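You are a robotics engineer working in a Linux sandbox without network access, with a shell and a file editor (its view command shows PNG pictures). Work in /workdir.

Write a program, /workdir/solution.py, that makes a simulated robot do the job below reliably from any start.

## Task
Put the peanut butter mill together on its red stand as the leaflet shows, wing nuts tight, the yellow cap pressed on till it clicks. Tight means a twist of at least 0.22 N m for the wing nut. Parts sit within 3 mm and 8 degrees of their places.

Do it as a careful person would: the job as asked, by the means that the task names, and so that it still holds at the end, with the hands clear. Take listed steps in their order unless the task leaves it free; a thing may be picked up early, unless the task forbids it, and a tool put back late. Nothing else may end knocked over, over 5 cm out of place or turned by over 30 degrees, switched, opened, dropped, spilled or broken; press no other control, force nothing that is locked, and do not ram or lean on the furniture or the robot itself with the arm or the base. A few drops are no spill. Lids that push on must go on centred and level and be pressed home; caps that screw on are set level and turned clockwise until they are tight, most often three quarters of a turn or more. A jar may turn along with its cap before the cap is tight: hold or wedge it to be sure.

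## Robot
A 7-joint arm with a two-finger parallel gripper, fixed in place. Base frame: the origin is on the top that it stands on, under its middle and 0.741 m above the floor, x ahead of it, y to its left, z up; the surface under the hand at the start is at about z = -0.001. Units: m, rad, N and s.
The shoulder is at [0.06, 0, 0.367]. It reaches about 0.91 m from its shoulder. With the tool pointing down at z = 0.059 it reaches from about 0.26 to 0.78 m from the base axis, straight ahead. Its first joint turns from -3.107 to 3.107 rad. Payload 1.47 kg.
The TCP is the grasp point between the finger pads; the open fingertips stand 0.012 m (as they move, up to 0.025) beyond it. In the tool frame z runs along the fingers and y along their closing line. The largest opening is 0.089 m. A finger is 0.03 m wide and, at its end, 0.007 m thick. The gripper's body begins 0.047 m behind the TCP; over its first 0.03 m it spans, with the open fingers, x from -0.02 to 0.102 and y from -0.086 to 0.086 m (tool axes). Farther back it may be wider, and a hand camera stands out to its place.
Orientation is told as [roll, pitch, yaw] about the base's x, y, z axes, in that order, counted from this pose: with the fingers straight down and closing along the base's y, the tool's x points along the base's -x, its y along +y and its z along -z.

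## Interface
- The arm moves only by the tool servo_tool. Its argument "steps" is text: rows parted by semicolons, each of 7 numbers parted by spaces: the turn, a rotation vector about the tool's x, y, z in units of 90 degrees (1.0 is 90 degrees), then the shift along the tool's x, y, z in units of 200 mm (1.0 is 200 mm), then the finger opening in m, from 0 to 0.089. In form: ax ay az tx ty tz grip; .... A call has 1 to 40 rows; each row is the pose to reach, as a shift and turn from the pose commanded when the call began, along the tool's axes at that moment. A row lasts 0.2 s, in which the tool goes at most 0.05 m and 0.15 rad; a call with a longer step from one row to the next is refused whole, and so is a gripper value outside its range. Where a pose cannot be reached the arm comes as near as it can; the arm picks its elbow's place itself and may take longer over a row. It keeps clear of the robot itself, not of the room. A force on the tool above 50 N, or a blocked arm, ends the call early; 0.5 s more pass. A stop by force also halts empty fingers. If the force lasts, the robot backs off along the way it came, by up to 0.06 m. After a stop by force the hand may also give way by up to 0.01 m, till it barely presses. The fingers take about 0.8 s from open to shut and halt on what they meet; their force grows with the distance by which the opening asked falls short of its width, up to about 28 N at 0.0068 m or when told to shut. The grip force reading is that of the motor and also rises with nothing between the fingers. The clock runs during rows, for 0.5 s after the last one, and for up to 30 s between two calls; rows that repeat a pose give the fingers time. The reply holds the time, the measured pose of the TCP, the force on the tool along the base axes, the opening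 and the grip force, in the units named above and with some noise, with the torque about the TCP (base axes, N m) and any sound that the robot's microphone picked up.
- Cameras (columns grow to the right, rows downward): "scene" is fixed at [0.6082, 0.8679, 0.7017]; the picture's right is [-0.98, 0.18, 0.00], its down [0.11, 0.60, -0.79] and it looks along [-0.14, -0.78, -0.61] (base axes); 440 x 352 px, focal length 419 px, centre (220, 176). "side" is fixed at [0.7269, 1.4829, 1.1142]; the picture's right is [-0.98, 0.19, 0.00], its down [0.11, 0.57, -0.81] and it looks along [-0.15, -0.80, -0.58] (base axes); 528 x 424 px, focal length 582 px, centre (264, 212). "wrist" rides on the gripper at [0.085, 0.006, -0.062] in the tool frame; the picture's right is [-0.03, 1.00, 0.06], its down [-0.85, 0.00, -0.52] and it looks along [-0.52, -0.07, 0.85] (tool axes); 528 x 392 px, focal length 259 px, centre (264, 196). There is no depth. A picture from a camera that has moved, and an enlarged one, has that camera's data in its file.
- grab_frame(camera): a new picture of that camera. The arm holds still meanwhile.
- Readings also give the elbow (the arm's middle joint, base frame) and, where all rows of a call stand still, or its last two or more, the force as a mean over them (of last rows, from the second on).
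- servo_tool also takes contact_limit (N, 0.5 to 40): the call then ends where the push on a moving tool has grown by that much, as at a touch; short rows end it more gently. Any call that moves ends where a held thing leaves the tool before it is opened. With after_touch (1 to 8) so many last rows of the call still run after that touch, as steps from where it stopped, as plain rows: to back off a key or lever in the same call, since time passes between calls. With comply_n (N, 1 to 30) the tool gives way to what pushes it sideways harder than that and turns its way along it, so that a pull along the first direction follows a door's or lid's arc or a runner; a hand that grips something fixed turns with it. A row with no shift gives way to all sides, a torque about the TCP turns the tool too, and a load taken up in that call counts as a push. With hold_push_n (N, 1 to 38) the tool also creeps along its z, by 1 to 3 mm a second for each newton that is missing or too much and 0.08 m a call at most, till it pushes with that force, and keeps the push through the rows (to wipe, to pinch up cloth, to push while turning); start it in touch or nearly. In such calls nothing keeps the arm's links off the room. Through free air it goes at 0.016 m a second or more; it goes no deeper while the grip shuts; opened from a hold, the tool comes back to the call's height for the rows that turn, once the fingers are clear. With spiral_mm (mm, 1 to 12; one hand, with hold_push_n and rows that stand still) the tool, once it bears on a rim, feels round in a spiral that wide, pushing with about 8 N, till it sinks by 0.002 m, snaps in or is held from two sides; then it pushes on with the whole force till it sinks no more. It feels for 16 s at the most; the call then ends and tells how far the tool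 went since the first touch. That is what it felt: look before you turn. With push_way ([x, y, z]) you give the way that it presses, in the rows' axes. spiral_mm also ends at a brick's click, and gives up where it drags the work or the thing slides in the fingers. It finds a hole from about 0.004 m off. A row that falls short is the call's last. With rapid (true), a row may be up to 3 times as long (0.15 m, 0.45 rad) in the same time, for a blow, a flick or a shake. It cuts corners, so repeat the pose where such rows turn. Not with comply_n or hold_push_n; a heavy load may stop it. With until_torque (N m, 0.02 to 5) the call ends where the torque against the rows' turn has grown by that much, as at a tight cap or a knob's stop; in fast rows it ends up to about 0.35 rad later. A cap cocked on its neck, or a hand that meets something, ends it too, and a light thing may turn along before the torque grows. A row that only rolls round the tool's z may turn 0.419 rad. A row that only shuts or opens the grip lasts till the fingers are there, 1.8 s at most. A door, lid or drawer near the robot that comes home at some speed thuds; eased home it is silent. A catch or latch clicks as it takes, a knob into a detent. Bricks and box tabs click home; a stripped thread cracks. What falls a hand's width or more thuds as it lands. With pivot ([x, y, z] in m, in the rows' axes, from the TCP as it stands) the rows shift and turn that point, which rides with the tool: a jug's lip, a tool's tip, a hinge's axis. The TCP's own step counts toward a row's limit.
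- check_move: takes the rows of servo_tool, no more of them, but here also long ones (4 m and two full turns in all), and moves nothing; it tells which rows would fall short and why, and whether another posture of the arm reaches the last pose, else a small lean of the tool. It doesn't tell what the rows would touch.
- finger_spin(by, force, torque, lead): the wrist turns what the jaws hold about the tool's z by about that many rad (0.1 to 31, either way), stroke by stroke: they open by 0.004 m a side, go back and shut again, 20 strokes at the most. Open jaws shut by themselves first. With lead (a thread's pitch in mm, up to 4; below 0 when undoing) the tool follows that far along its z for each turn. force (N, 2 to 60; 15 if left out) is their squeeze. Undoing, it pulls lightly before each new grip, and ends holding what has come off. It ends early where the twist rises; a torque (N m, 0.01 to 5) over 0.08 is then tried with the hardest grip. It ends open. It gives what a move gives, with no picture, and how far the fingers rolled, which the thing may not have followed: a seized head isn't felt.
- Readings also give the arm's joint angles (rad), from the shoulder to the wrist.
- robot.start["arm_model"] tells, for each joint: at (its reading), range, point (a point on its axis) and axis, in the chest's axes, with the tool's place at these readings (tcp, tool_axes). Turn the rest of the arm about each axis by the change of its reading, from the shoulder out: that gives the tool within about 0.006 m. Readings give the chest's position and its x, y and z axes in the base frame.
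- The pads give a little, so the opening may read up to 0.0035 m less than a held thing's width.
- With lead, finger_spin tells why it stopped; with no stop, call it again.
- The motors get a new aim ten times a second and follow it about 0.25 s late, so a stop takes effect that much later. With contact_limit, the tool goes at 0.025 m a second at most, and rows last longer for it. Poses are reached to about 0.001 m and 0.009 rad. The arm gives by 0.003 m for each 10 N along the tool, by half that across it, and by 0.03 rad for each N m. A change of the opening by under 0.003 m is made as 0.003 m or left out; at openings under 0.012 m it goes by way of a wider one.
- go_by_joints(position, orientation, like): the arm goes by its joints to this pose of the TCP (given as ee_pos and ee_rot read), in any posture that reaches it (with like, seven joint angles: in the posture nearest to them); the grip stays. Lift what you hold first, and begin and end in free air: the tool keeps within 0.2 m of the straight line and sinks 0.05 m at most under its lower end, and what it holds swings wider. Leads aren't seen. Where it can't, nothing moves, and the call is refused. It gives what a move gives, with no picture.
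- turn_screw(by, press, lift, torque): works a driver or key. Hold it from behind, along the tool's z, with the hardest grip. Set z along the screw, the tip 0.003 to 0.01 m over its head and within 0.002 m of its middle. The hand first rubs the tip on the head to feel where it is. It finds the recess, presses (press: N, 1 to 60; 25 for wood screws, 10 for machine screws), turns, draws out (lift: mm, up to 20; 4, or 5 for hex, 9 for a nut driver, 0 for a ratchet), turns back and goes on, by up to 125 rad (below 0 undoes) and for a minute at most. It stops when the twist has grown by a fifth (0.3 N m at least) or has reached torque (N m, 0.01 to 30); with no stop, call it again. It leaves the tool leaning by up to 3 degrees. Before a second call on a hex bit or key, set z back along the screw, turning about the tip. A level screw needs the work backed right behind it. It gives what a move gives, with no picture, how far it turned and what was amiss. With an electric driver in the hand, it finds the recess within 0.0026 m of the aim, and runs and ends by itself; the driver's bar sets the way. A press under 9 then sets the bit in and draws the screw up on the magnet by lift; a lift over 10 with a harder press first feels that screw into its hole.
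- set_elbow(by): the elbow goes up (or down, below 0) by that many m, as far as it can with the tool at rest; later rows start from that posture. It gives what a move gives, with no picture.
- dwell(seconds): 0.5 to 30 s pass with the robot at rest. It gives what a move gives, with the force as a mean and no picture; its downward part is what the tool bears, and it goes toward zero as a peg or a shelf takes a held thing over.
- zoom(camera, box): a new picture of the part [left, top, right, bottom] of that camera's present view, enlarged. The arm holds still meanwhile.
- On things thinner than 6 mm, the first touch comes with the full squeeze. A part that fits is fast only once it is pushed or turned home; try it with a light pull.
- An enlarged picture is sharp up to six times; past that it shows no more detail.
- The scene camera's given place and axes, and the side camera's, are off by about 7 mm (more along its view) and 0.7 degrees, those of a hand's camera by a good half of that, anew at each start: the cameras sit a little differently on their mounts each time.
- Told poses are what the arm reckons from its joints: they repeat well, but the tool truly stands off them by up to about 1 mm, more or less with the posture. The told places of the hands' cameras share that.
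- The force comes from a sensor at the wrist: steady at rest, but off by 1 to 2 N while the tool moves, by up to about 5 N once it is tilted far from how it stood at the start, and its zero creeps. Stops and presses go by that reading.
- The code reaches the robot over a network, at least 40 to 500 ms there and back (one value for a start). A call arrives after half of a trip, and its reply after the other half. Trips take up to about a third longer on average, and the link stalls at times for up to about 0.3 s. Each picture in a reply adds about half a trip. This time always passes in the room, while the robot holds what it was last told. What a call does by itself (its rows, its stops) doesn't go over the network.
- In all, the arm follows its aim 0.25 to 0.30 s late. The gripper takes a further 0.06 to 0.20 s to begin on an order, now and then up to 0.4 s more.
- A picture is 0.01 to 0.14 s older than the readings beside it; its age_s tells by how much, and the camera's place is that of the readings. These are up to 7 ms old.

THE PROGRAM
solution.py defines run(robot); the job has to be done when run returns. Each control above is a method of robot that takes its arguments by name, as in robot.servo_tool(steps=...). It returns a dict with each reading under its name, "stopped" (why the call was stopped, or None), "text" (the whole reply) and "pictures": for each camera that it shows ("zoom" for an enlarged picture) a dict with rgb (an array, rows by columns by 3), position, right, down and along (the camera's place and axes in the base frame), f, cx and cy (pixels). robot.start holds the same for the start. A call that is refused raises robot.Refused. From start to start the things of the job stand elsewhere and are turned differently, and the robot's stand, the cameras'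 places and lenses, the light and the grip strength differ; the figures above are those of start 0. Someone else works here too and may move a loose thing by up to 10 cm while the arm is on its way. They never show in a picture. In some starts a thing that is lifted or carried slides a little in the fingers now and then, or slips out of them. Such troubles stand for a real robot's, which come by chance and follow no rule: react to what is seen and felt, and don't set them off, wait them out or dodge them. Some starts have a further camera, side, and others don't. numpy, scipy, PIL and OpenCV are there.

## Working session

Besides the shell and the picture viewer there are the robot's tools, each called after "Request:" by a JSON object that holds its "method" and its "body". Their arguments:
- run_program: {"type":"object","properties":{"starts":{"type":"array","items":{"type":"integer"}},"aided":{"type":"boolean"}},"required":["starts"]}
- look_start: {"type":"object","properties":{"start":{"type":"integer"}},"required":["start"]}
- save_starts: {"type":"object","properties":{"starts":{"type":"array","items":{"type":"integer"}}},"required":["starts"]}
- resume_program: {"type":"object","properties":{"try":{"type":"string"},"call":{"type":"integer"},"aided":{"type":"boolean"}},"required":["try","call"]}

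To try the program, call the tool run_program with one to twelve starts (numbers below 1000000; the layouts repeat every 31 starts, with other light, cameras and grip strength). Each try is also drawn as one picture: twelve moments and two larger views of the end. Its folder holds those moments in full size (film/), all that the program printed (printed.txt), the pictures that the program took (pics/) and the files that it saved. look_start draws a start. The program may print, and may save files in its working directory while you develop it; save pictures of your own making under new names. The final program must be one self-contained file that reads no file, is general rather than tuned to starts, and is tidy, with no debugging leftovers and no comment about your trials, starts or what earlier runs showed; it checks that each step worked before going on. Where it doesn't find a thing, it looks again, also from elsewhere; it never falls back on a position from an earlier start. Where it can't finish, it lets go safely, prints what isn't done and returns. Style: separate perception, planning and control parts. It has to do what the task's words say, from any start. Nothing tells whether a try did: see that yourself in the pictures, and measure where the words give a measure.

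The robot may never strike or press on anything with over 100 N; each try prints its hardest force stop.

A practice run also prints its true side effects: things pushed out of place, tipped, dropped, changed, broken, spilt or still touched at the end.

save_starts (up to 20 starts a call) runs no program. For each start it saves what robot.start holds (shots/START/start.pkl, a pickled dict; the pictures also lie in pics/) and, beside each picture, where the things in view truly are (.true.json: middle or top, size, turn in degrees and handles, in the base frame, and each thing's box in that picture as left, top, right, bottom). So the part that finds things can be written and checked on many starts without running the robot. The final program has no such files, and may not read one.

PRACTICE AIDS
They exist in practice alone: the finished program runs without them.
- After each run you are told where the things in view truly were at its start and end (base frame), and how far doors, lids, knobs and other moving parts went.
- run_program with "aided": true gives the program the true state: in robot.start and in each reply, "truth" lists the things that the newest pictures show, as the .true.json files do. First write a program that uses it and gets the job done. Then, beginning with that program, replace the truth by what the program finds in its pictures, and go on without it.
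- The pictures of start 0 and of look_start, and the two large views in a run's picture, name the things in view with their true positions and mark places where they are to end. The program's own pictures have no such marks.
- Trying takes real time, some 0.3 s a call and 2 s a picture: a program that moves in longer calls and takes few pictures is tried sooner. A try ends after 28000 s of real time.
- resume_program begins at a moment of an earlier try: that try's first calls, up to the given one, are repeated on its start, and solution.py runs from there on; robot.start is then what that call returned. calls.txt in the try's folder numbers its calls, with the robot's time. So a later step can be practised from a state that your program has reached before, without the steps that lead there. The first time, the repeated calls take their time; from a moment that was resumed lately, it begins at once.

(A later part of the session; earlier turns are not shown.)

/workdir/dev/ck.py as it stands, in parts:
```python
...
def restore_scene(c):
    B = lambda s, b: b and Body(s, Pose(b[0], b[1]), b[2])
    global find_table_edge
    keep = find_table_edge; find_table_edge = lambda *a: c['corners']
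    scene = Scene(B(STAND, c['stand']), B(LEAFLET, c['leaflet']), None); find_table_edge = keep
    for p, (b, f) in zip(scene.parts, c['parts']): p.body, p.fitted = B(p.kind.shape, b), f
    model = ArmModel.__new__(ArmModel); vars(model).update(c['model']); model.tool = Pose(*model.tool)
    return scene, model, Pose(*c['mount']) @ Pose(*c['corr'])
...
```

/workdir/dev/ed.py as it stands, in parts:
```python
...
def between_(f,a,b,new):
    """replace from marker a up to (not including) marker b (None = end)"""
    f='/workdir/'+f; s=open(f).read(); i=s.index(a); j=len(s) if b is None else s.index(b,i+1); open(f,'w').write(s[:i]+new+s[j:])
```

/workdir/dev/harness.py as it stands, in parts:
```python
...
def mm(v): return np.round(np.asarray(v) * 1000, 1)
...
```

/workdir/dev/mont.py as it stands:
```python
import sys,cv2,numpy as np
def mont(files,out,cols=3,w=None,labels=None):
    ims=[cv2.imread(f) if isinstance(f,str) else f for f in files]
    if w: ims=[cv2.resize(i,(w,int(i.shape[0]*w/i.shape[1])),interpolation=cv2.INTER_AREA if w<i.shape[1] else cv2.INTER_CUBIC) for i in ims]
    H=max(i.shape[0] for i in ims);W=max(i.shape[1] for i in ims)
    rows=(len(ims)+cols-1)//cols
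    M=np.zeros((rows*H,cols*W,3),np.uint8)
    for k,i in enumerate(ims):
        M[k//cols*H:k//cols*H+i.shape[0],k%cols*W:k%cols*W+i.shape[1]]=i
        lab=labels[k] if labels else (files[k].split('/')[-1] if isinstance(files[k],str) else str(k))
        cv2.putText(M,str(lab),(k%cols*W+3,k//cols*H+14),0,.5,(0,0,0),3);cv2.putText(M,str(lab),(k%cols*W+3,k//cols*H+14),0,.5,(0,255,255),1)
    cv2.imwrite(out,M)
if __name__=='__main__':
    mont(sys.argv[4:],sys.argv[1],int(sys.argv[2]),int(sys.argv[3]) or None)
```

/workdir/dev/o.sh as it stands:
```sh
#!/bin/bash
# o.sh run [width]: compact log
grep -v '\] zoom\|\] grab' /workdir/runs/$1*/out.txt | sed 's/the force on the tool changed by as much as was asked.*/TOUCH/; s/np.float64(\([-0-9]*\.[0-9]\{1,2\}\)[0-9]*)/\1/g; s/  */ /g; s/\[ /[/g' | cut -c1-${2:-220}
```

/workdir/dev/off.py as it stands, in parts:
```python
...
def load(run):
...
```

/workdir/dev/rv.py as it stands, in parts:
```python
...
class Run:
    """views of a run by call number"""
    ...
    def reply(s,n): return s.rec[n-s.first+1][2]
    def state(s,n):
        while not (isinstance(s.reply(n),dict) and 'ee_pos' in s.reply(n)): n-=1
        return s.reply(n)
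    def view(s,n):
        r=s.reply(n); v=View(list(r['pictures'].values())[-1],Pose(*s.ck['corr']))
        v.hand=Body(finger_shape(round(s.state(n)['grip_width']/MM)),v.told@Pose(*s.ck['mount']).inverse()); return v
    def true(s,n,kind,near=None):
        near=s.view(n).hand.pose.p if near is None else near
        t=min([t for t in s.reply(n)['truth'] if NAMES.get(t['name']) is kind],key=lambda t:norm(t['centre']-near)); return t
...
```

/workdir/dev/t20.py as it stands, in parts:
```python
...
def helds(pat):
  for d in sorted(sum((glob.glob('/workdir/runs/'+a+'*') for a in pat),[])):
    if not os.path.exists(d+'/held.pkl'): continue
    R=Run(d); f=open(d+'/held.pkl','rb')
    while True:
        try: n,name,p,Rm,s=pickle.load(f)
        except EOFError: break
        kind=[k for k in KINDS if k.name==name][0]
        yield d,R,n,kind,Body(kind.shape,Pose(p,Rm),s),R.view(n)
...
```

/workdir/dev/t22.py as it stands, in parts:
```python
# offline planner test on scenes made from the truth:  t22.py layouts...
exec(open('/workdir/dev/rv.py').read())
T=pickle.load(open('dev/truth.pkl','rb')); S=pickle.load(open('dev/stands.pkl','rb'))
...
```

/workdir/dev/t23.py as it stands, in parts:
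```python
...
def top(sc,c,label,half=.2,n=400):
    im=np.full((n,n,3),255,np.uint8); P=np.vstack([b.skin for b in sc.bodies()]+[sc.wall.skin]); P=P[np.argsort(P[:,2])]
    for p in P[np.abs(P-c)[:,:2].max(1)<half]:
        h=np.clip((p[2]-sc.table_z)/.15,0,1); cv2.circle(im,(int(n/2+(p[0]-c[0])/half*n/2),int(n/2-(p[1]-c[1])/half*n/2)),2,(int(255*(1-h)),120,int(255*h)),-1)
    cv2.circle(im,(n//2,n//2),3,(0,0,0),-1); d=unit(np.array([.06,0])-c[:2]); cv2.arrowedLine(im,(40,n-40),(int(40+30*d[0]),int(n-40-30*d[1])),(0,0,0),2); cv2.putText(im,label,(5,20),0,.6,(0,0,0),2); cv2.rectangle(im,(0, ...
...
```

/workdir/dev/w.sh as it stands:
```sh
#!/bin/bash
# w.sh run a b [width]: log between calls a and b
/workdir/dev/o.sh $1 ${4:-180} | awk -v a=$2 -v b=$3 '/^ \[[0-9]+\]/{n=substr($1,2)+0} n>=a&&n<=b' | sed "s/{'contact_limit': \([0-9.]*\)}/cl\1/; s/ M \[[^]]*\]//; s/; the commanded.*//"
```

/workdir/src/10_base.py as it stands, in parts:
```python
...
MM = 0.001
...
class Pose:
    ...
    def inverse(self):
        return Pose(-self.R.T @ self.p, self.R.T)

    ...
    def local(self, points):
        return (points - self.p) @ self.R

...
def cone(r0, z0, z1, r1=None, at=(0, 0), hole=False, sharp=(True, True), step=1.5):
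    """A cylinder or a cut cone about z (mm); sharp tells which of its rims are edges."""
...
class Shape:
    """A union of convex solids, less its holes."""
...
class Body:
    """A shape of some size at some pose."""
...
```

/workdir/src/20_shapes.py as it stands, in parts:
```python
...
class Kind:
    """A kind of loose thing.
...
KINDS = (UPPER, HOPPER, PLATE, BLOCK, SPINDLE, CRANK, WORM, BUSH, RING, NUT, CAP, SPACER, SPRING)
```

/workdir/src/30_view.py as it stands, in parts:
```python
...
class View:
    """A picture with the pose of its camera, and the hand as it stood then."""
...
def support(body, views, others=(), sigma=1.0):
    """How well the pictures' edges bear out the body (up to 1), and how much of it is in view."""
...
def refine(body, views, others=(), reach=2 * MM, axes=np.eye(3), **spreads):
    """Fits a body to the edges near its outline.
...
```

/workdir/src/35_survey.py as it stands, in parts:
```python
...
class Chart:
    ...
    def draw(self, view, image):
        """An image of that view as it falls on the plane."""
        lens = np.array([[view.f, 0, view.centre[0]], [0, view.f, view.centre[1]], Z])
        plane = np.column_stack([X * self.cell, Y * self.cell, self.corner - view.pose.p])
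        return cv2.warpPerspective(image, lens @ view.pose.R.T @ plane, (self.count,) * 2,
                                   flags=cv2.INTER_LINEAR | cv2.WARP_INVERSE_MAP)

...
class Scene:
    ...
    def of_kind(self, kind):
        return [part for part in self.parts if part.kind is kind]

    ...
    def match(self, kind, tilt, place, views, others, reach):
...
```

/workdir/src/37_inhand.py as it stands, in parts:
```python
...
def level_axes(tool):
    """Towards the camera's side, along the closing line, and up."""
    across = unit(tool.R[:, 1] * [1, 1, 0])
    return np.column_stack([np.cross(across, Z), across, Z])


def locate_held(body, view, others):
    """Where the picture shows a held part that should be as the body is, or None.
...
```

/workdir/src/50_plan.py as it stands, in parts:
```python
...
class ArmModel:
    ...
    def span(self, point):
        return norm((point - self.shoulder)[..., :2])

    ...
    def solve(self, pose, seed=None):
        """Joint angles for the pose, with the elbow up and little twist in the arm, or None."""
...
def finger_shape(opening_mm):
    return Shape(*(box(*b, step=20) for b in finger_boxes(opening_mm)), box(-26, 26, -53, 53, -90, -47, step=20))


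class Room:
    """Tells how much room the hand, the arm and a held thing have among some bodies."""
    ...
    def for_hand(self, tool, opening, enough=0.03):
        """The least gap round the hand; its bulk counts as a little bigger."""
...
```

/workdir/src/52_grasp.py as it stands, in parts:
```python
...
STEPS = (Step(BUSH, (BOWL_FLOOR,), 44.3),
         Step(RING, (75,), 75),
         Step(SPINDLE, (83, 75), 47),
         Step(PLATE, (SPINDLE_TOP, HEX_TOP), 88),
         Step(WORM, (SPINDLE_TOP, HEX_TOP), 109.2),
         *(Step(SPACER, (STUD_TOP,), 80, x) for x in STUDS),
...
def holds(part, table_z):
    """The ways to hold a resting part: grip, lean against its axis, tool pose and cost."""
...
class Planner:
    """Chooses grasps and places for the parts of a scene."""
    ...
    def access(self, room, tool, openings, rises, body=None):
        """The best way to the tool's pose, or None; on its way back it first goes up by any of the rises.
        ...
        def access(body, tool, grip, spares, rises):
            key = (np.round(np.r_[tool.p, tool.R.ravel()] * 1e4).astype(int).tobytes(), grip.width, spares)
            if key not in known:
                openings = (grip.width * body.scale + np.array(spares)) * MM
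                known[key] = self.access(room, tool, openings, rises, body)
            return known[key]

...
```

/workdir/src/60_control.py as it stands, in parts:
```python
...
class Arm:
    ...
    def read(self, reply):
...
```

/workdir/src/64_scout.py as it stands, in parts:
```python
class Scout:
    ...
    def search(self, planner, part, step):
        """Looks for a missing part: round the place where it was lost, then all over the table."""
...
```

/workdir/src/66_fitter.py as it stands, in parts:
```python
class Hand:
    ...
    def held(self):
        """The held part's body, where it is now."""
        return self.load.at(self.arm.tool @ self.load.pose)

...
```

```bash
cd /workdir && ls runs/025_start67 | head -80 | tr '\n' ' '; ls runs/025_start67/film | tr '\n' ' '; dev/w.sh 025_start67 262 300 | cut -c1-190
```

```text
calls.txt ck_0.pkl ck_1.pkl ck_2.pkl ck_3.pkl ck_4.pkl ck_5.pkl ck_6.pkl ck_7.pkl ck_8.pkl ck_9.pkl ck_end.pkl film film.png held.pkl o_0066_held.jpg o_0067_host.jpg o_0072_after.jpg o_0085_held.jpg o_0086_host.jpg o_0091_after.jpg o_0102_held.jpg o_0103_host.jpg o_0108_after.jpg o_0122_held.jpg o_0123_host.jpg o_0129_after.jpg o_0140_held.jpg o_0141_host.jpg o_0147_after.jpg o_0158_held.jpg o_0159_host.jpg o_0164_after.jpg o_0176_held.jpg o_0177_host.jpg o_0182_after.jpg o_0193_held.jpg o_0213_held.jpg o_0214_host.jpg o_0218_held.jpg o_0223_after.jpg o_0236_held.jpg o_0237_host.jpg o_0241_held.jpg o_0257_held.jpg o_0273_held.jpg o_0283_held.jpg o_0300_held.jpg o_0301_host.jpg o_0305_held.jpg o_0309_held.jpg o_0325_held.jpg o_0341_held.jpg o_0345_held.jpg o_0361_held.jpg o_0366_after.jpg out.txt pics printed.txt rec.pkl solution.py 00_0s.png 01_26s.png 02_81s.png 03_105s.png 04_134s.png 05_172s.png 06_223s.png 07_277s.png 08_349s.png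 09_431s.png 10_533s.png 11_660s.png  [262] servo t433 cl5 [459.4 116.6 136.5] F [-1.3 -0.7 0.6] w 15.6 27.6 stopped in row 2: TOUCH
gap 10.6 [-2.9 0.1] d[3.7 1.4 3. ] yaw 17.0 tilt 0
 [263] servo t434 [459.6 116.9 138.8] F [-0.6 -0.6 0.3] w 15.6 28.1 
 [264] servo t435 [457.9 117.8 138.8] F [1. -2.1 0.5] w 15.6 28.0 
 [265] servo t436 cl5 [457.8 117.6 136.3] F [0.5 -1.9 1.2] w 15.6 27.9 stopped in row 3: TOUCH
gap 10.5 [-2.5 -0.9] d[4.4 1.5 3.2] yaw 17.0 tilt 0
 [266] servo t437 [457.9 117.7 138.6] F [1.8 -3.5 -0.8] w 15.6 27.9 
 [267] servo t438 [459.3 117.4 138.1] F [-1.7 -1.5 0. ] w 15.6 28.2 
 [268] servo t440 cl5 [459.4 116.9 136.2] F [-1.2 -1.2 0.8] w 15.6 27.6 stopped in row 3: TOUCH
gap 10.4 [-3.9 -0.6] d[3.8 1.2 3.3] yaw 17.0 tilt 0
 [269] servo t441 [459.6 117. 137.4] F [-2.6 -2.8 -0.7] w 15.6 28.0 
 [270] servo t442 [457.7 117.5 138.9] F [1.7 -2. 0.9] w 15.6 27.8 
 [271] servo t443 cl5 [457.2 117.3 136.1] F [0.9 -1.5 1. ] w 15.6 27.8 stopped in row 3: TOUCH
gap 10.3 [-2.1 -0.2] d[4. 0.8 3.4] yaw 17.0 tilt 0
 [272] servo t444 [457.3 117.4 138.2] F [2.5 -1.3 -0.5] w 15.6 27.7 
inhand True [0.5 0.2 0. ] [-0. 0. -0.] [0.73 0.85] d[4.2 1. 3.3] yaw 17.0 tilt 0
 [274] servo t446 [458.2 117.9 137.6] F [-0.7 -4.8 1.4] w 15.6 28.1 
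 [275] servo t447 cl5 [458. 118.1 135.8] F [0.1 -3.2 1.7] w 15.6 27.8 stopped in row 3: TOUCH
gap 10.0 [-3.7 -1.8] d[4.6 1.4 3.7] yaw 17.0 tilt 0
 [276] servo t448 [458.1 117.9 137.3] F [0.9 -4.7 -1. ] w 15.6 27.9 
 [277] servo t449 [458.7 115.7 138.1] F [-0.5 -0.9 0.5] w 15.6 27.7 
 [278] servo t450 cl5 [458.9 115.7 135.6] F [-0.4 -0.9 1.3] w 15.6 28.1 stopped in row 3: TOUCH
gap 9.8 [-2.9 -0.1] d[4.7 1.7 3.9] yaw 17.0 tilt 0
PRINT Setback: the blue spring does not go down to its seat.
 [279] servo t453 cl20 [458.7 116.1 175.9] F [-0.3 -0.9 0.3] w 15.6 27.7 
 [280] go_by t456 [382.5 -316.3 160.1] F [-0.4 -0.8 0.6] w 15.6 28.2 
 [281] go_by t457 [352.4 -367.6 99.8] F [-0.3 -0.8 0.3] w 15.6 27.6 
 [282] servo t459 [351.7 -368.9 40.2] F [-0.3 -0.9 0.6] w 15.6 28.1 
inhand True [0.5 -0.2 0. ] [-0. 0. -0.] [0.74 1. ] d[3.4 -2.9 3.3] yaw -43.0 tilt 0
 [284] servo t461 [354.4 -370.7 39.8] F [-0.4 -0.8 0.5] w 15.6 27.8 
 [285] servo t464 cl2.5 [355.3 -371.6 22.4] F [-0.4 -0.6 0.8] w 15.6 27.7 stopped in row 11: TOUCH
 [286] servo t465 [354.4 -371.5 22.3] F [-0.3 -0.8 0.6] w 21.5 0.1 
 [287] servo t466 [355.1 -371.1 100.5] F [-0.2 -0.6 0.3] w 21.5 0.0 
===== 8 blue spring call 287
 [288] servo t470 [355. -371.3 100.1] F [-0.3 -0.6 0.5] w 30.4 0.1 
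 [289] go_by t471 [352. -368.1 93.9] F [-0.1 -0.6 0.6] w 30.4 0.0 
refit True [2.7 -3.2 0. ] [0. 0. 0.] [0.87 1. ] d[0.7 -0.5 1.5] yaw -43.0 tilt 0
 [291] servo t475 [354.7 -371.2 93.8] F [-0.4 -0.8 0.5] w 30.4 0.0 
refit True [-0.2 0.1 0. ] [0. 0. -0.] [0.86 1. ] d[0.9 -0.6 1.5] yaw -43.0 tilt 0
take [l0.00 y-6 c0.0 > l0.00 y0 c0.6 =0.8] w15.7
 [293] servo t477 [354.5 -371.3 49.5] F [-0.4 -0.8 0.5] w 30.4 0.0 
 [294] servo t479 cl5 [354.3 -371.4 24.6] F [-0.3 -0.5 0.4] w 30.4 0.1 
 [295] servo t480 [354.3 -371.4 24.5] F [0. -0.7 0.5] w 14.8 28.0 
 [296] servo t482 [353.8 -371.1 94. ] F [-0.2 -0.7 0.3] w 14.8 28.4 
 [297] go_by t483 [354.8 -371.5 194.7] F [-0.2 -0.8 0.3] w 14.8 27.9 
 [298] go_by t485 [457.8 117. 228.9] F [0. -0.7 0.4] w 14.8 28.2 
 [299] servo t487 [458.1 116.3 168.3] F [0. -0.6 0.3] w 14.8 28.1 
inhand True [-2.3 -0.3 3. ] [-0. 0. -0.1] [0.64 0.88] d[-1. -0.1 -1.3] yaw 33.0 tilt 0
host [-0.3 0.4 0. ] [0.82 0.17]
```

```bash
cd /workdir && dev/w.sh 025_start67 224 241 | cut -c1-150; dev/w.sh 025_start67 300 366 | grep -v '^ \[' | cut -c1-120 | awk '!/^gap/ || NR%3==0'; python3 dev/mont.py v/a.png 3 528 runs/025_start67/o_0236_held.jpg runs/025_start67/o_0241_held.jpg runs/025_start67/o_0283_held.jpg runs/025_start67/o_0300_held.jpg runs/025_start67/o_0309_held.jpg runs/025_start67/o_0361_held.jpg
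```

```text
 [224] dwell t373 {'seconds': 0.5} [410.8 67. 307.1] F [-0.9 -1.3 1.1] w 55.8 0.1 
PRINT Setback: there is no way to take the blue spring.
===== 8 blue spring call 224
 [225] servo t383 [410.8 67. 307.1] F [-0.8 -1.3 1.2] w 30.8 0.0 
 [226] go_by t388 [353.1 -35.2 194.3] F [0. -0.9 0.4] w 30.8 0.0 
 [227] go_by t389 [353. -35.7 94.2] F [0.2 -0.5 0.8] w 30.8 0.0 
refit True [1.3 -0.2 0. ] [0. 0. -0.] [0.77 1. ] d[-0.2 0.4 1.5] yaw 105.0 tilt 0
take [l0.00 y111 c0.8 > l0.00 y0 c0.6 =1.7] w15.7
 [229] servo t391 [353.8 -35.9 49.2] F [0.1 -0.8 0.4] w 30.8 0.1 
 [230] servo t392 cl5 [354.4 -36. 24. ] F [0.1 -1. 0.5] w 30.8 0.0 
 [231] servo t394 [354.4 -35.9 24. ] F [-0.1 -0.8 0.7] w 15.6 28.0 
 [232] servo t396 [354. -35.7 94.8] F [0.1 -0.8 0.6] w 15.6 28.0 
 [233] go_by t398 [416.3 -43.5 330.4] F [0.1 -0.6 0.3] w 15.6 27.6 
 [234] go_by t401 [458.2 116.5 228.7] F [-0.2 -1.1 0.2] w 15.6 27.8 
 [235] servo t403 [457.8 116.5 169.1] F [-0.2 -0.8 0.6] w 15.6 28.0 
inhand True [0.1 0.2 0. ] [0. -0. 0.] [0.65 1. ] d[0.8 0.5 1.4] yaw 17.0 tilt 0
host [0. 0.4 0. ] [0.81 0.18]
 [238] servo t405 [457.4 115.8 157.4] F [-0.2 -0.7 0.2] w 15.6 27.8 
 [239] servo t408 cl5 [458.2 115.6 137. ] F [-0.1 -0.9 0.3] w 15.6 27.7 stopped in row 15: TOUCH
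gap 12.2 [0.5 -0.9] d[0.4 0.4 1.5] yaw 17.0 tilt 0
 [240] servo t410 [458. 115.8 140.1] F [0. -0.7 0.3] w 15.6 27.7 
inhand True [2.3 0.3 -1.3] [-0. -0. 0.] [0.7 1. ] d[2.7 1.2 2.7] yaw 17.0 tilt 0
inhand True [-0. -0.1 0. ] [0. 0. 0.] [0.61 0.85] d[-1.2 -0.9 -2. ] yaw 37.0 tilt 1
gap 3.6 [0.5 0.2] d[-0.9 -0.6 -2. ] yaw 37.0 tilt 1
inhand True [-2.8 -0.2 2.4] [-0. -0. 0.1] [0.49 0.67] d[-3.6 -1.9 -4. ] yaw 37.0 tilt 1
gap 5.9 [3.7 1.9] d[-4. -2.3 -4.3] yaw 37.0 tilt 1
gap 5.9 [2.8 1.8] d[-3.2 -2.2 -4.3] yaw 38.0 tilt 0
inhand True [0.4 0. 0. ] [0. -0. 0.1] [0.53 0.66] d[-3.4 -1.7 -3.7] yaw 38.0 tilt 0
gap 6.1 [1.5 2.4] d[-2.9 -1.9 -4.5] yaw 38.0 tilt 0
gap 8.8 [4.3 1.4] d[-3.6 -1.9 -4.1] yaw 40.0 tilt 1
inhand True [-0.1 -0.2 0. ] [-0. 0. 0.1] [0.55 0.67] d[-3.6 -2.1 -4.4] yaw 40.0 tilt 1
inhand True [0.2 -0.2 0. ] [-0. -0. 0.1] [0.52 0.66] d[-3.2 -1.9 -4.1] yaw 40.0 tilt 0
gap 5.6 [0.2 -0. ] d[-3.6 -2.4 -4. ] yaw 40.0 tilt 0
inhand True [4.1 0.4 -4.2] [0.2 -4. 1.7] [0.56 0.67] d[0.1 -0.5 0.5] yaw 40.0 tilt 0
seated True [-0.3 0.5 0. ] [0. 0. -0.] [0.8 0.82] d[1. 1.2 1.6] yaw 41.0 tilt 0
===== 9 blue spring call 366
```

View /workdir/v/a.png

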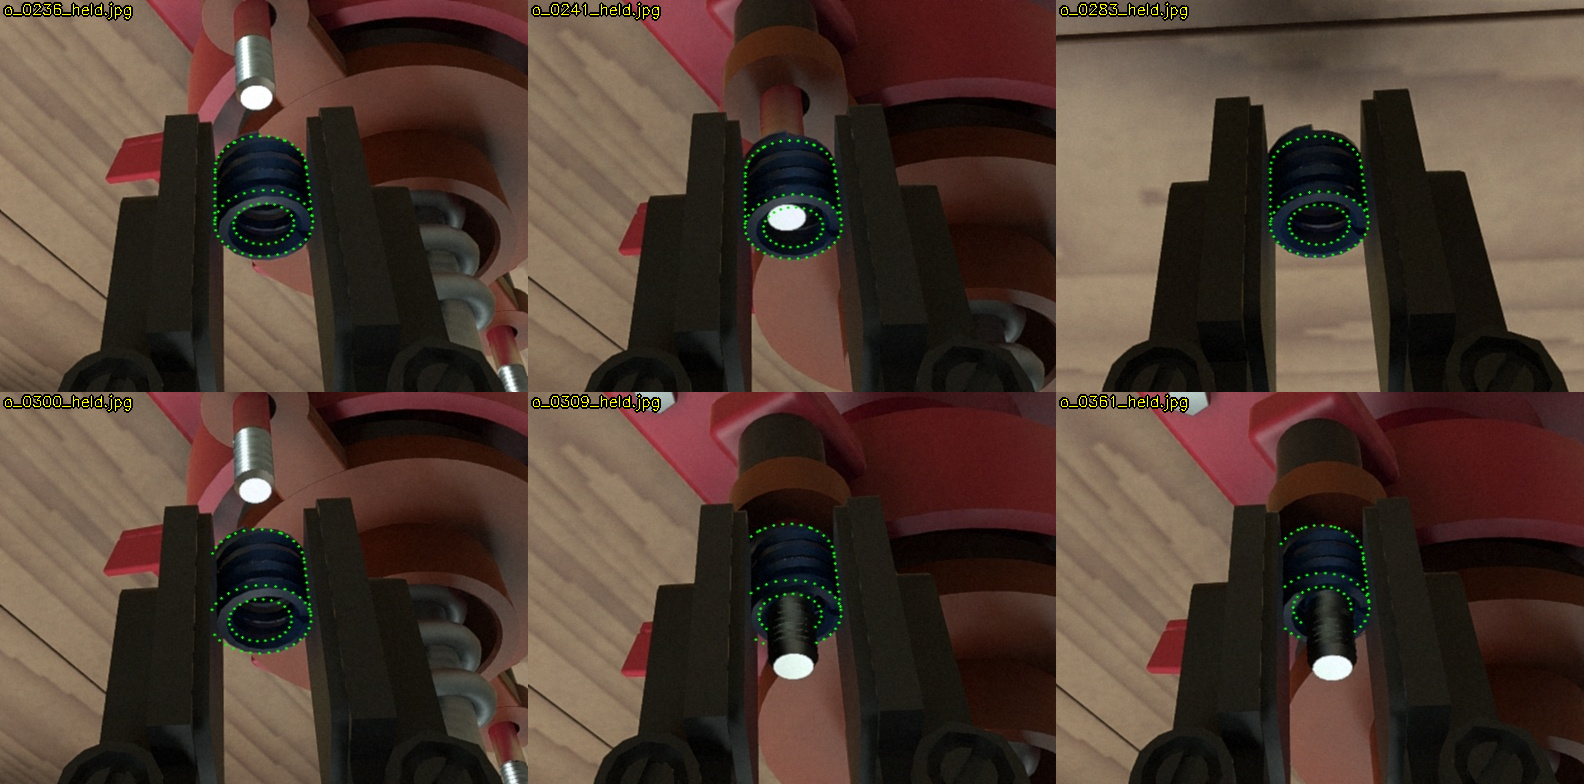

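```bash
cd /workdir && cat > dev/ih.py <<'E'
import re,sys,glob,numpy as np
num=lambda s:np.array([float(x) for x in s.split()])
for f in sorted(sum((glob.glob(f'/workdir/runs/{a}*/out.txt') for a in sys.argv[1:]),[])):
    name='';first=True;d0=None;n=0
    for l in open(f,errors='ignore'):
        m=re.match(r'\s+\[(\d+)\]',l)
        if m: n=m.group(1)
        if l.startswith('====='): name=' '.join(l.split()[2:-2])
        if l.startswith('take'): first=True; tk=l.split('[')[1][:28]; gaps=[]
        m=re.search(r' d\[(.*?)\]',l)
        if l.startswith('refit') and m: d0=num(m.group(1))
        if l.startswith('inhand') and first and m:
            first=False; v=re.findall(r'\[(.*?)\]',l); ch=num(v[0]); rot=num(v[1]); d=num(m.group(1))
            if np.abs(ch).max()>1.5 or abs(d[2]-d0[2])>1.5 or np.hypot(*d[:2])>2.3 and name!='crank' or abs(rot[1])>1: print(f[14:25],n,name,'fit',ch,rot[1],'s',v[2][:4],'err',d[:2],round(d[2]-d0[2],1),l.split()[-1])
E
python3 dev/ih.py 025 019
```

```text
019_start61 167 toothed plate fit [ 1.9  0.1 -8.6] -0.0 s 0.47 err [ 0.4 -1.1] 4.0 0
019_start61 235 feed worm fit [ 3.9  0.4 -4.8] -0.0 s 0.78 err [-0.6  1.9] 4.6 93
019_start61 252 feed worm fit [ 0.9 -0.4  0. ] 0.0 s 0.76 err [-1.6  2.3] -3.1 3
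019_start61 267 feed worm fit [ 3.1 -0.  -6.4] -0.0 s 0.68 err [3.7 0.2] 3.3 1
019_start61 334 upper plate fit [0. 0. 0.] 0.0 s 0.15 err [1.2 5.2] -2.3 41
019_start61 385 upper plate fit [0. 0. 0.] 0.0 s 0.17 err [0.8 5.1] -1.8 29
019_start61 438 upper plate fit [0. 0. 0.] 0.0 s 0.12 err [-3.5  3.6] -0.1 40
019_start61 465 blue spring fit [-0.2  0.3  1.7] 0.0 s 0.6  err [-0.3  0.5] -0.5 0
025_start51 459 hopper fit [-1.3 -1.5  3.9] 0.0 s 0.89 err [-0.1  0.5] -0.9 3
025_start53 238 upper plate fit [-1.9  0.6 -2.9] 4.6 s 0.82 err [0.9 0.1] -0.8 5
025_start53 331 blue spring fit [ 2.4  0.8 -2.5] -0.0 s 0.69 err [3.3 1. ] 3.0 0
025_start53 487 wing nut fit [ 0.  -0.7 -0.1] 3.0 s 0.83 err [-0.2 -0.2] -1.4 2
025_start53 607 hopper fit [ 2.2 -1.  -7.2] -4.9 s 0.52 err [1.  1.9] 4.6 6
025_start62 171 black spacer fit [-0.8 -0.1  2.1] -0.0 s 0.81 err [ 0.7 -0. ] 0.2 0
025_start62 245 blue spring fit [-2.  -0.3  3.2] -0.0 s 0.62 err [-0.8 -1.5] -0.2 0
025_start67 300 blue spring fit [-2.3 -0.3  3. ] 0.0 s 0.64 err [-1.  -0.1] -2.8 0
025_start79 105 spindle fit [-0.6 -0.6  0.9] -0.0 s 0.71 err [-0.8 -0.8] -1.6 0
025_start79 204 upper plate fit [ 0.2 -0.2 -1.2] -0.0 s 0.76 err [ 0.6 -0.2] 1.6 0
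025_start92 256 blue spring fit [ 3.1  0.  -1.5] 0.0 s 0.7  err [ 1.  -1.1] 1.6 0
025_start92 338 blue spring fit [ 0.  -0.1 -2.1] 6.4 s 0.75 err [-0.3  0.1] 1.0 0
025_start92 501 wing nut fit [ 3.3 -0.5 -1.4] -30.6 s 0.85 err [ 0.4 -0.2] 1.6 30
025_start92 530 wing nut fit [ 6.1 -0.7  0.2] -40.1 s 0.5  err [-0.3  0.8] 0.7 31
025_start92 556 wing nut fit [0. 0. 0.] 0.0 s 0.11 err [-1.4  1.9] -2.1 31
```

```bash
cd /workdir && cat > dev/t24.py <<'E'
# collect first in-hand looks (view, prior body, truth) -> dev/held_all.pkl
exec(open('/workdir/dev/rv.py').read())
out=[]
for d in sorted(sum((glob.glob(f'runs/{a}*') for a in sys.argv[1:]),[])):
    if not os.path.exists(d+'/held.pkl'): continue
    R=Run(d); H=[]; f=open(d+'/held.pkl','rb')
    while True:
        try: H.append(pickle.load(f))
        except EOFError: break
    L=open(d+'/out.txt',errors='ignore').read().splitlines(); first=set(); n=0; fl=False; zs={}
    for l in L:
        m=re.match(r'\s+\[(\d+)\]',l)
        if m: n=int(m.group(1))
        if l.startswith('refit'): n0=n
        if l.startswith('take'): fl=True
        if l.startswith('inhand') and fl: fl=False; first.add(n); zs[n]=n0
    for n,name,p,Rm,s in H:
        if n in first:
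            kind=[k for k in KINDS if k.name==name][0]; v=R.view(n)
            try: t=R.true(n,kind)
            except ValueError: continue
            out.append(dict(run=d[5:],n=n,name=name,body=(p,Rm,s),pic={**list(R.reply(n)['pictures'].values())[-1]},corr=R.ck['corr'],mount=R.ck['mount'],w=R.state(n)['grip_width'],t=t,table=R.scene.table_z))
    del R
pickle.dump(out,open('dev/held_all.pkl','wb')); print(len(out))
E
python3 dev/t24.py 025 019; cat > dev/t25.py <<'E'
exec(open('/workdir/dev/rv.py').read())
A=pickle.load(open('dev/held_all.pkl','rb'))
def case(c):
    kind=[k for k in KINDS if k.name==c['name']][0]; v=View(c['pic'],Pose(*c['corr'])); v.hand=Body(finger_shape(round(c['w']/MM)),v.told@Pose(*c['mount']).inverse())
    return kind,Body(kind.shape,Pose(*c['body'][:2]),c['body'][2]),v
if 't25' in sys.argv[0]:
    ims=[]
    for c in A:
        if 'spring' in c['name']:
            k,b,v=case(c); im=draw([b],v,3,True,size=300,pad=25); ims.append(im); t=c['t']
    print(t, b.scale)
    ims+=[ims[0]*0]*(-len(ims)%5); cv2.imwrite('v/a.png',np.vstack([np.hstack(ims[i:i+5]) for i in range(0,15,5)]))
E
python3 dev/t25.py
```

```text
138
{'name': 'blue spring', 'centre': [0.361, -0.023, 0.15], 'size': [0.016, 0.016, 0.016], 'yaw': 172.0, 'tilt': 0, 'foot_top_z': [0.142, 0.158]} 0.9917908135511285
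```

View /workdir/v/a.png

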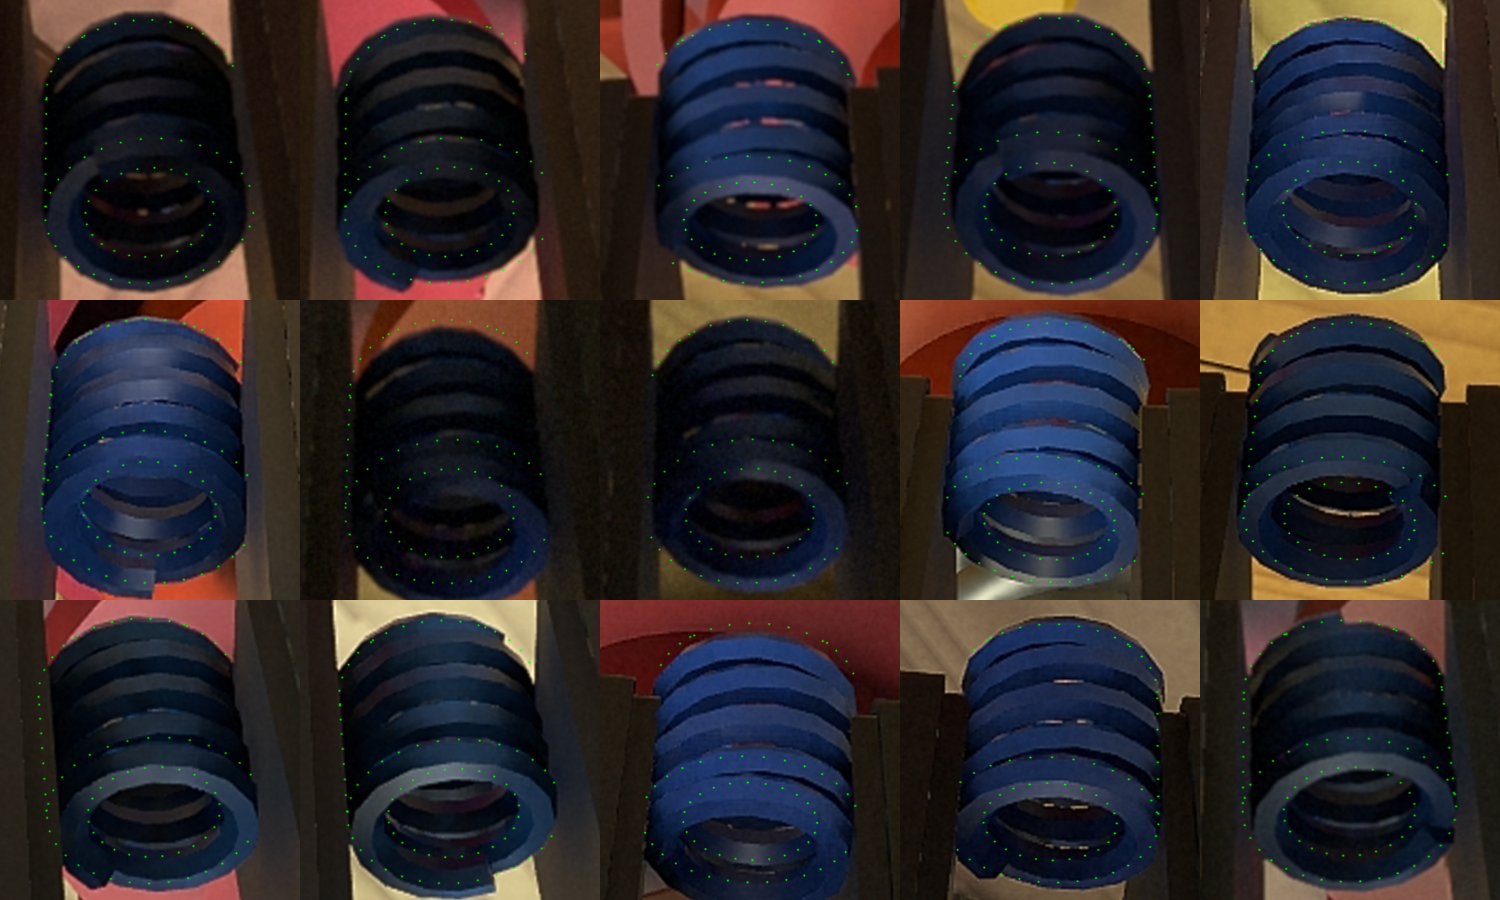

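```bash
cd /workdir && cat > dev/t26.py <<'E'
exec(open('/workdir/dev/t25.py').read())
C=[(case(c),c) for c in A if 'spring' in c['name']]
C=[(b,v,c) for (k,b,v),c in C if abs(c['t']['foot_top_z'][0]-b.pose.p[2])<.0018]; print(len(C))
def shape(h,ri,ro,rf,hf): return Shape(cone(rf,0,hf,ro,sharp=(0,0),step=9),cone(ro,hf,h),cone(ri,-1,h,hole=True))
def ev(*a):
    s=shape(*a); r=[]
    for b,v,c in C:
        b=replace(b,shape=s); ax=level_axes(v.hand.pose); f=refine(b,[v],(),1.5*MM,ax,x=1*MM,y=1*MM); g=f
        for _ in range(2): g=refine(g,[v],(),1*MM,ax,x=5*MM,y=1*MM,z=5*MM)
        r.append((support(f,[v])[0],((f.pose.p-b.pose.p)@ax)[0]*1e3,(g.pose.p-b.pose.p)[2]*1e3))
    r=np.array(r); print(a,r.mean(0),r.std(0),flush=True)
ev(14.4,4.9,7.95,6.5,2)
for h in (15.2,15.6,16): ev(h,4.9,7.95,6.5,2)
for ri in (5.2,5.5): ev(15.6,ri,7.95,6.5,2)
for ro in (7.7,7.85): ev(15.6,5.1,ro,6.5,2)
for hf in (1,1.5): ev(15.6,5.1,7.85,6.5,hf)
E
python3 dev/t26.py
```

```text
20
(14.4, 4.9, 7.95, 6.5, 2) [ 0.65 -0.07 -0.44] [0.06 0.35 1.06]
(15.2, 4.9, 7.95, 6.5, 2) [ 0.63 -0.15 -1.32] [0.06 0.37 1.12]
(15.6, 4.9, 7.95, 6.5, 2) [ 0.58 -0.24 -0.73] [0.07 0.29 1.98]
(16, 4.9, 7.95, 6.5, 2) [ 0.57 -0.3  -1.01] [0.06 0.35 2.06]
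(15.6, 5.2, 7.95, 6.5, 2) [ 0.6  -0.17 -0.49] [0.06 0.27 1.76]
(15.6, 5.5, 7.95, 6.5, 2) [ 0.63 -0.12 -0.89] [0.08 0.3  1.51]
(15.6, 5.1, 7.7, 6.5, 2) [ 0.65 -0.31  0.17] [0.07 0.37 1.37]
(15.6, 5.1, 7.85, 6.5, 2) [ 0.61 -0.24 -0.1 ] [0.07 0.29 1.67]
(15.6, 5.1, 7.85, 6.5, 1) [ 0.61  0.16 -1.47] [0.06 0.32 1.44]
(15.6, 5.1, 7.85, 6.5, 1.5) [ 0.62 -0.07 -0.78] [0.06 0.29 1.57]
```

```bash
cd /workdir && python3 - <<'E'
s=open('dev/t26.py').read(); s=s[:s.index('ev(14.4')]
s+='''
def shape(h,ri,ro,rf,hf,rt,ct): return Shape(cone(rf,0,hf,ro,sharp=(0,0),step=9),cone(ro,hf,h-ct,sharp=(1,0)),cone(ro,h-ct,h,rt,sharp=(0,1)),cone(ri,-1,h,hole=True))
for h in (15,15.5,16):
  for rt in (7.1,7.5):
    for ri in (5.1,5.5): ev(h,ri,7.8,6.5,1.6,rt,1)
'''
open('dev/t26.py','w').write(s)
E
python3 dev/t26.py
```

```text
20
(15, 5.1, 7.8, 6.5, 1.6, 7.1, 1) [0.67 0.15 1.3 ] [0.1  0.37 1.9 ]
(15, 5.5, 7.8, 6.5, 1.6, 7.1, 1) [0.65 0.21 0.99] [0.13 0.26 2.19]
(15, 5.1, 7.8, 6.5, 1.6, 7.5, 1) [0.66 0.14 0.44] [0.09 0.35 1.37]
(15, 5.5, 7.8, 6.5, 1.6, 7.5, 1) [0.67 0.27 0.49] [0.11 0.34 1.19]
(15.5, 5.1, 7.8, 6.5, 1.6, 7.1, 1) [ 0.7  -0.1   0.35] [0.07 0.45 1.25]
(15.5, 5.5, 7.8, 6.5, 1.6, 7.1, 1) [0.73 0.03 0.56] [0.1  0.42 1.3 ]
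(15.5, 5.1, 7.8, 6.5, 1.6, 7.5, 1) [ 0.68 -0.08 -0.27] [0.07 0.41 1.  ]
(15.5, 5.5, 7.8, 6.5, 1.6, 7.5, 1) [0.72 0.03 0.04] [0.09 0.38 0.87]
(16, 5.1, 7.8, 6.5, 1.6, 7.1, 1) [ 0.69 -0.28 -0.48] [0.07 0.47 0.94]
(16, 5.5, 7.8, 6.5, 1.6, 7.1, 1) [ 0.73 -0.22 -0.04] [0.07 0.56 0.96]
(16, 5.1, 7.8, 6.5, 1.6, 7.5, 1) [ 0.68 -0.3  -1.31] [0.06 0.45 0.79]
(16, 5.5, 7.8, 6.5, 1.6, 7.5, 1) [ 0.71 -0.25 -0.89] [0.09 0.45 0.94]
```

```bash
cd /workdir && python3 - <<'E'
s=open('dev/t26.py').read(); s=s[:s.index('for h in (15,')]
s+='''
for ro in (7.7,7.8,7.9):
  for ri in (5.5,5.75): ev(15.7,ri,ro,6.5,1.6,7.3,1)
ev(15.7,5.6,7.8,7,1.6,7.3,1); ev(15.7,5.6,7.8,6.5,1.6,7.3,.6); ev(15.7,5.6,7.8,6.5,1.6,7.3,1.5)
'''
open('dev/t26.py','w').write(s)
E
python3 dev/t26.py
```

```text
20
(15.7, 5.5, 7.7, 6.5, 1.6, 7.3, 1) [ 0.74 -0.13  0.69] [0.09 0.46 0.74]
(15.7, 5.75, 7.7, 6.5, 1.6, 7.3, 1) [ 0.75 -0.09  0.69] [0.09 0.49 1.08]
(15.7, 5.5, 7.8, 6.5, 1.6, 7.3, 1) [ 0.74 -0.09  0.23] [0.09 0.45 0.86]
(15.7, 5.75, 7.8, 6.5, 1.6, 7.3, 1) [ 0.74 -0.05  0.38] [0.09 0.47 1.02]
(15.7, 5.5, 7.9, 6.5, 1.6, 7.3, 1) [ 0.73 -0.04 -0.06] [0.1  0.46 0.8 ]
(15.7, 5.75, 7.9, 6.5, 1.6, 7.3, 1) [ 0.73 -0.01  0.13] [0.1  0.48 0.98]
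(15.7, 5.6, 7.8, 7, 1.6, 7.3, 1) [ 0.74 -0.06  0.23] [0.09 0.45 0.81]
(15.7, 5.6, 7.8, 6.5, 1.6, 7.3, 0.6) [ 0.74 -0.07  0.24] [0.09 0.46 0.84]
(15.7, 5.6, 7.8, 6.5, 1.6, 7.3, 1.5) [ 0.74 -0.07  0.29] [0.09 0.46 0.79]
```

```bash
cd /workdir && python3 - <<'E'
exec(open('dev/ed.py').read())
between_('src/20_shapes.py','SPRING = Kind(','NUT = Kind(','''SPRING = Kind("blue spring", Shape(cone(6.7, 0, 1.6, 7.85, sharp=(0, 0), step=9), cone(7.85, 1.6, 14.7, sharp=(1, 0)),
                                   cone(7.85, 14.7, 15.7, 7.3, sharp=(0, 1)), cone(5.55, -1, 15.7, hole=True)),
              0, (0, 90), 2, warmth=(-9, -0.1))
''')
E
cat dev/ed.py; grep -n -A4 "^SPRING" src/20_shapes.py; cat > dev/t27.py <<'E'
exec(open('/workdir/dev/t25.py').read())
ims=[]
for c in A:
    k,b,v=case(c); t=c['t']; f=locate_held(b,v,()); true=(np.array(t['centre'])-b.middle)@level_axes(v.hand.pose)*1e3; fit=((f or b).middle-b.middle)@level_axes(v.hand.pose)*1e3
    bad=np.abs(true-fit)[[0,2]].max()>2.2
    if bad or abs(fit[2])>.5 or abs(true[2])>2 or t['tilt']>2: print(c['run'],c['n'],k.name,'true',true.round(1),t['tilt'],'fit',fit.round(1),f and round(np.degrees(f.pose.tilt)),f and round(support(f,[v])[0],2),'BAD'*int(bad))
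    if bad: im=draw([f or b],v,2,True,size=320,pad=25); cv2.putText(im,c['run'][-2:]+' %d'%c['n'],(3,15),0,.5,(0,255,255)); ims.append(im)
ims+=[ims[0]*0]*(-len(ims)%5); cv2.imwrite('v/a.png',np.vstack([np.hstack(ims[i:i+5]) for i in range(0,min(15,len(ims)),5)]))
E
python3 dev/t27.py
```

```text
def sub(f,a,b,n=1):
    f='/workdir/'+f; s=open(f).read(); assert a in s,(f,a); open(f,'w').write(s.replace(a,b) if n==0 else s.replace(a,b,n))
def between_(f,a,b,new):
    """replace from marker a up to (not including) marker b (None = end)"""
    f='/workdir/'+f; s=open(f).read(); i=s.index(a); j=len(s) if b is None else s.index(b,i+1); open(f,'w').write(s[:i]+new+s[j:])
94:SPRING = Kind("blue spring", Shape(cone(6.7, 0, 1.6, 7.85, sharp=(0, 0), step=9), cone(7.85, 1.6, 14.7, sharp=(1, 0)),
95-                                   cone(7.85, 14.7, 15.7, 7.3, sharp=(0, 1)), cone(5.55, -1, 15.7, hole=True)),
96-              0, (0, 90), 2, warmth=(-9, -0.1))
97-NUT = Kind("wing nut", nut_shape(), np.pi, (90, 0), 2, warmth=(-0.1, 0.6))
98-HOPPER = Kind("hopper", Shape(cone(21.3, 0, 11), cone(26.5, 11, 14.1), cone(21.3, 14, 16, sharp=(0, 0)),
019_start44 275 blue spring true [-0.  -1.4  0.2] 0 fit [ 1.8 -0.9 -1.9] 2 0.78 
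019_start56 342 wing nut true [0.7 1.2 1.2] 90 fit [0.3 0.4 0. ] 90 0.83 
019_start61 93 brass bush true [ 0.2 -0.3 -0.5] 75 fit [ 0.7 -0.5 -1.3] 74 0.69 
019_start61 167 toothed plate true [ 0.8 -0.  -5.3] 0 fit [ 0.4  0.1 -5.7] 0 0.69 
019_start61 235 feed worm true [ 2.  -0.3 -1.9] 93 fit [ 5.   0.2 -5.9] 90 0.79 BAD
019_start61 252 feed worm true [ 3.8 -0.7  0. ] 3 fit [ 0.9 -0.4  0. ] 0 0.76 BAD
019_start61 267 feed worm true [-0.6 -0.4 -3.9] 1 fit [ 1.9 -0.1 -5.4] 0 0.68 BAD
019_start61 334 upper plate true [-5.3  0.8 -3.2] 41 fit [-5.5  0.4 -3.3] 41 0.53 
019_start61 385 upper plate true [-5.1  0.3 -7.3] 29 fit [-5.1  0.3 -7.3] 29 0.54 
019_start61 438 upper plate true [-4.9  1.  -1. ] 40 fit [-4.9  0.1 -1.2] 40 0.46 
019_start61 465 blue spring true [-0.  -0.2  1.1] 0 fit [0.6 0.3 1.1] 0 0.67 
025_start51 459 hopper true [-0.8 -1.9  2.1] 3 fit [-1.2 -1.5  3.9] 0 0.89 
025_start53 238 upper plate true [-1.4 -0.1 -2.4] 5 fit [-0.9  0.6 -2.9] 5 0.82 
025_start53 331 blue spring true [-1.   0.6  1.5] 0 fit [ 1.2  0.4 -0.6] 1 0.8 BAD
025_start53 373 blue spring true [-1.6  0.1  1.3] 0 fit [ 0.9  0.  -1.3] 3 0.86 BAD
025_start53 607 hopper true [-2.1 -1.6 -1.7] 6 fit [-0.3 -0.4 -7.3] 5 0.52 BAD
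025_start62 171 black spacer true [-1.3  0.4  2.6] 0 fit [-0.8 -0.1  2.1] 0 0.81 
025_start62 245 blue spring true [-0.5  0.3  3.4] 0 fit [-1.1 -0.3  2.6] 0 0.64 
025_start67 236 blue spring true [-0.8 -0.1  0.7] 0 fit [ 0.9  0.4 -0.5] 3 0.78 
025_start67 300 blue spring true [-1.2 -0.5  1. ] 0 fit [ 1.2  0.3 -0.5] 4 0.76 BAD
025_start79 105 spindle true [ 0.5 -0.1 -0.5] 0 fit [-0.6 -0.6  0.9] 0 0.71 
025_start79 130 toothed plate true [-0.3  1.1 -0.7] 0 fit [-0.2  0.5 -1.4] 0 0.77 
025_start79 204 upper plate true [-0.4 -0.2  0.6] 0 fit [ 0.2 -0.2 -1.2] 0 0.76 
025_start79 244 blue spring true [0.2 0.6 0.7] 0 fit [ 0.9 -0.6 -2. ] 0 0.73 BAD
025_start79 490 hopper true [ 0.3  0.8 -0.1] 0 fit [ 0.3 -0.4 -1.5] 0 0.88 
025_start92 67 brass bush true [ 1.3  0.2 -0.7] 0 fit [ 0.2 -0.2 -0.9] 0 0.92 
025_start92 256 blue spring true [ 1.6  0.3 -0.1] 0 fit [-0.9 -0.1  0. ] 0 0.85 BAD
025_start92 338 blue spring true [ 1.1 -0.2 -1.4] 0 fit [-1.1 -0.2  0. ] 0 0.84 BAD
025_start92 442 wing nut true [ 0.1 -0.3 -0.3] 90 fit [-0.1  0.3  0. ] 90 0.78 
025_start92 501 wing nut true [-1.9 -0.  -3.1] 30 fit [-2.2 -0.4 -2.9] 31 0.85 
025_start92 530 wing nut true [-1.5 -0.4 -3.4] 31 fit [-0.8 -0.4 -2.3] 40 0.5 
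025_start92 556 wing nut true [-2.3 -0.8 -4.2] 31 fit [0. 0. 0.] None None BAD
```

```bash
cd /workdir && cat > dev/t28.py <<'E'
# t28.py ck.pkl stepindex : why no grasp from a checkpoint
import sys; sys.argv[0]='x'; exec(open('/workdir/dev/t23.py').read())
ims=[]
for a in sys.argv[1:]:
    f,i=a.split(':'); sc,model,mount=restore_scene(pickle.load(open(f,'rb'))); pl=Planner(model,sc,mount)
    for part in [p for p in sc.of_kind(STEPS[int(i)].kind) if not p.fitted and p.body]:
        room=pl.room(part); itself=Room([part.body],-1,pl.camera); why=collections.Counter(); gaps=[]
        for h in holds(part,sc.table_z):
            grip,lean,tool=h[:3]; w=grip.width*MM*sc.scale+7*MM
            why['ik' if model.solve(tool) is None else 'self' if itself.for_hand(tool,w,1*MM)<=.5*MM else 'room' if room.for_hand(tool,w,1*MM)<=.8*MM else 'ok' if pl.access(room,tool,[w],(.01,.003),part.body) else 'path']+=1
        print(a,part.kind.name,'r%.2f'%model.span(part.body.middle),mm(sc.stand.pose.local(part.body.middle)),dict(why)); ims.append(top(sc,part.body.middle,part.kind.name))
cv2.imwrite('v/a.png',np.hstack(ims))
E
python3 dev/t28.py runs/025_start67/ck_8.pkl:8 runs/025_start67/ck_0.pkl:8
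```

```text
runs/025_start67/ck_8.pkl:8 blue spring r0.29 [ 31.4 -82.9   7.4] {'room': 138, 'ik': 119, 'path': 7}
runs/025_start67/ck_8.pkl:8 blue spring r0.29 [114.7  26.2   7.4] {'room': 104, 'path': 5, 'ik': 118, 'ok': 37}
runs/025_start67/ck_0.pkl:8 blue spring r0.29 [ 31.4 -82.9   7.4] {'room': 138, 'ik': 119, 'path': 7}
runs/025_start67/ck_0.pkl:8 blue spring r0.29 [114.7  26.2   7.4] {'room': 128, 'path': 3, 'ik': 118, 'ok': 15}
```

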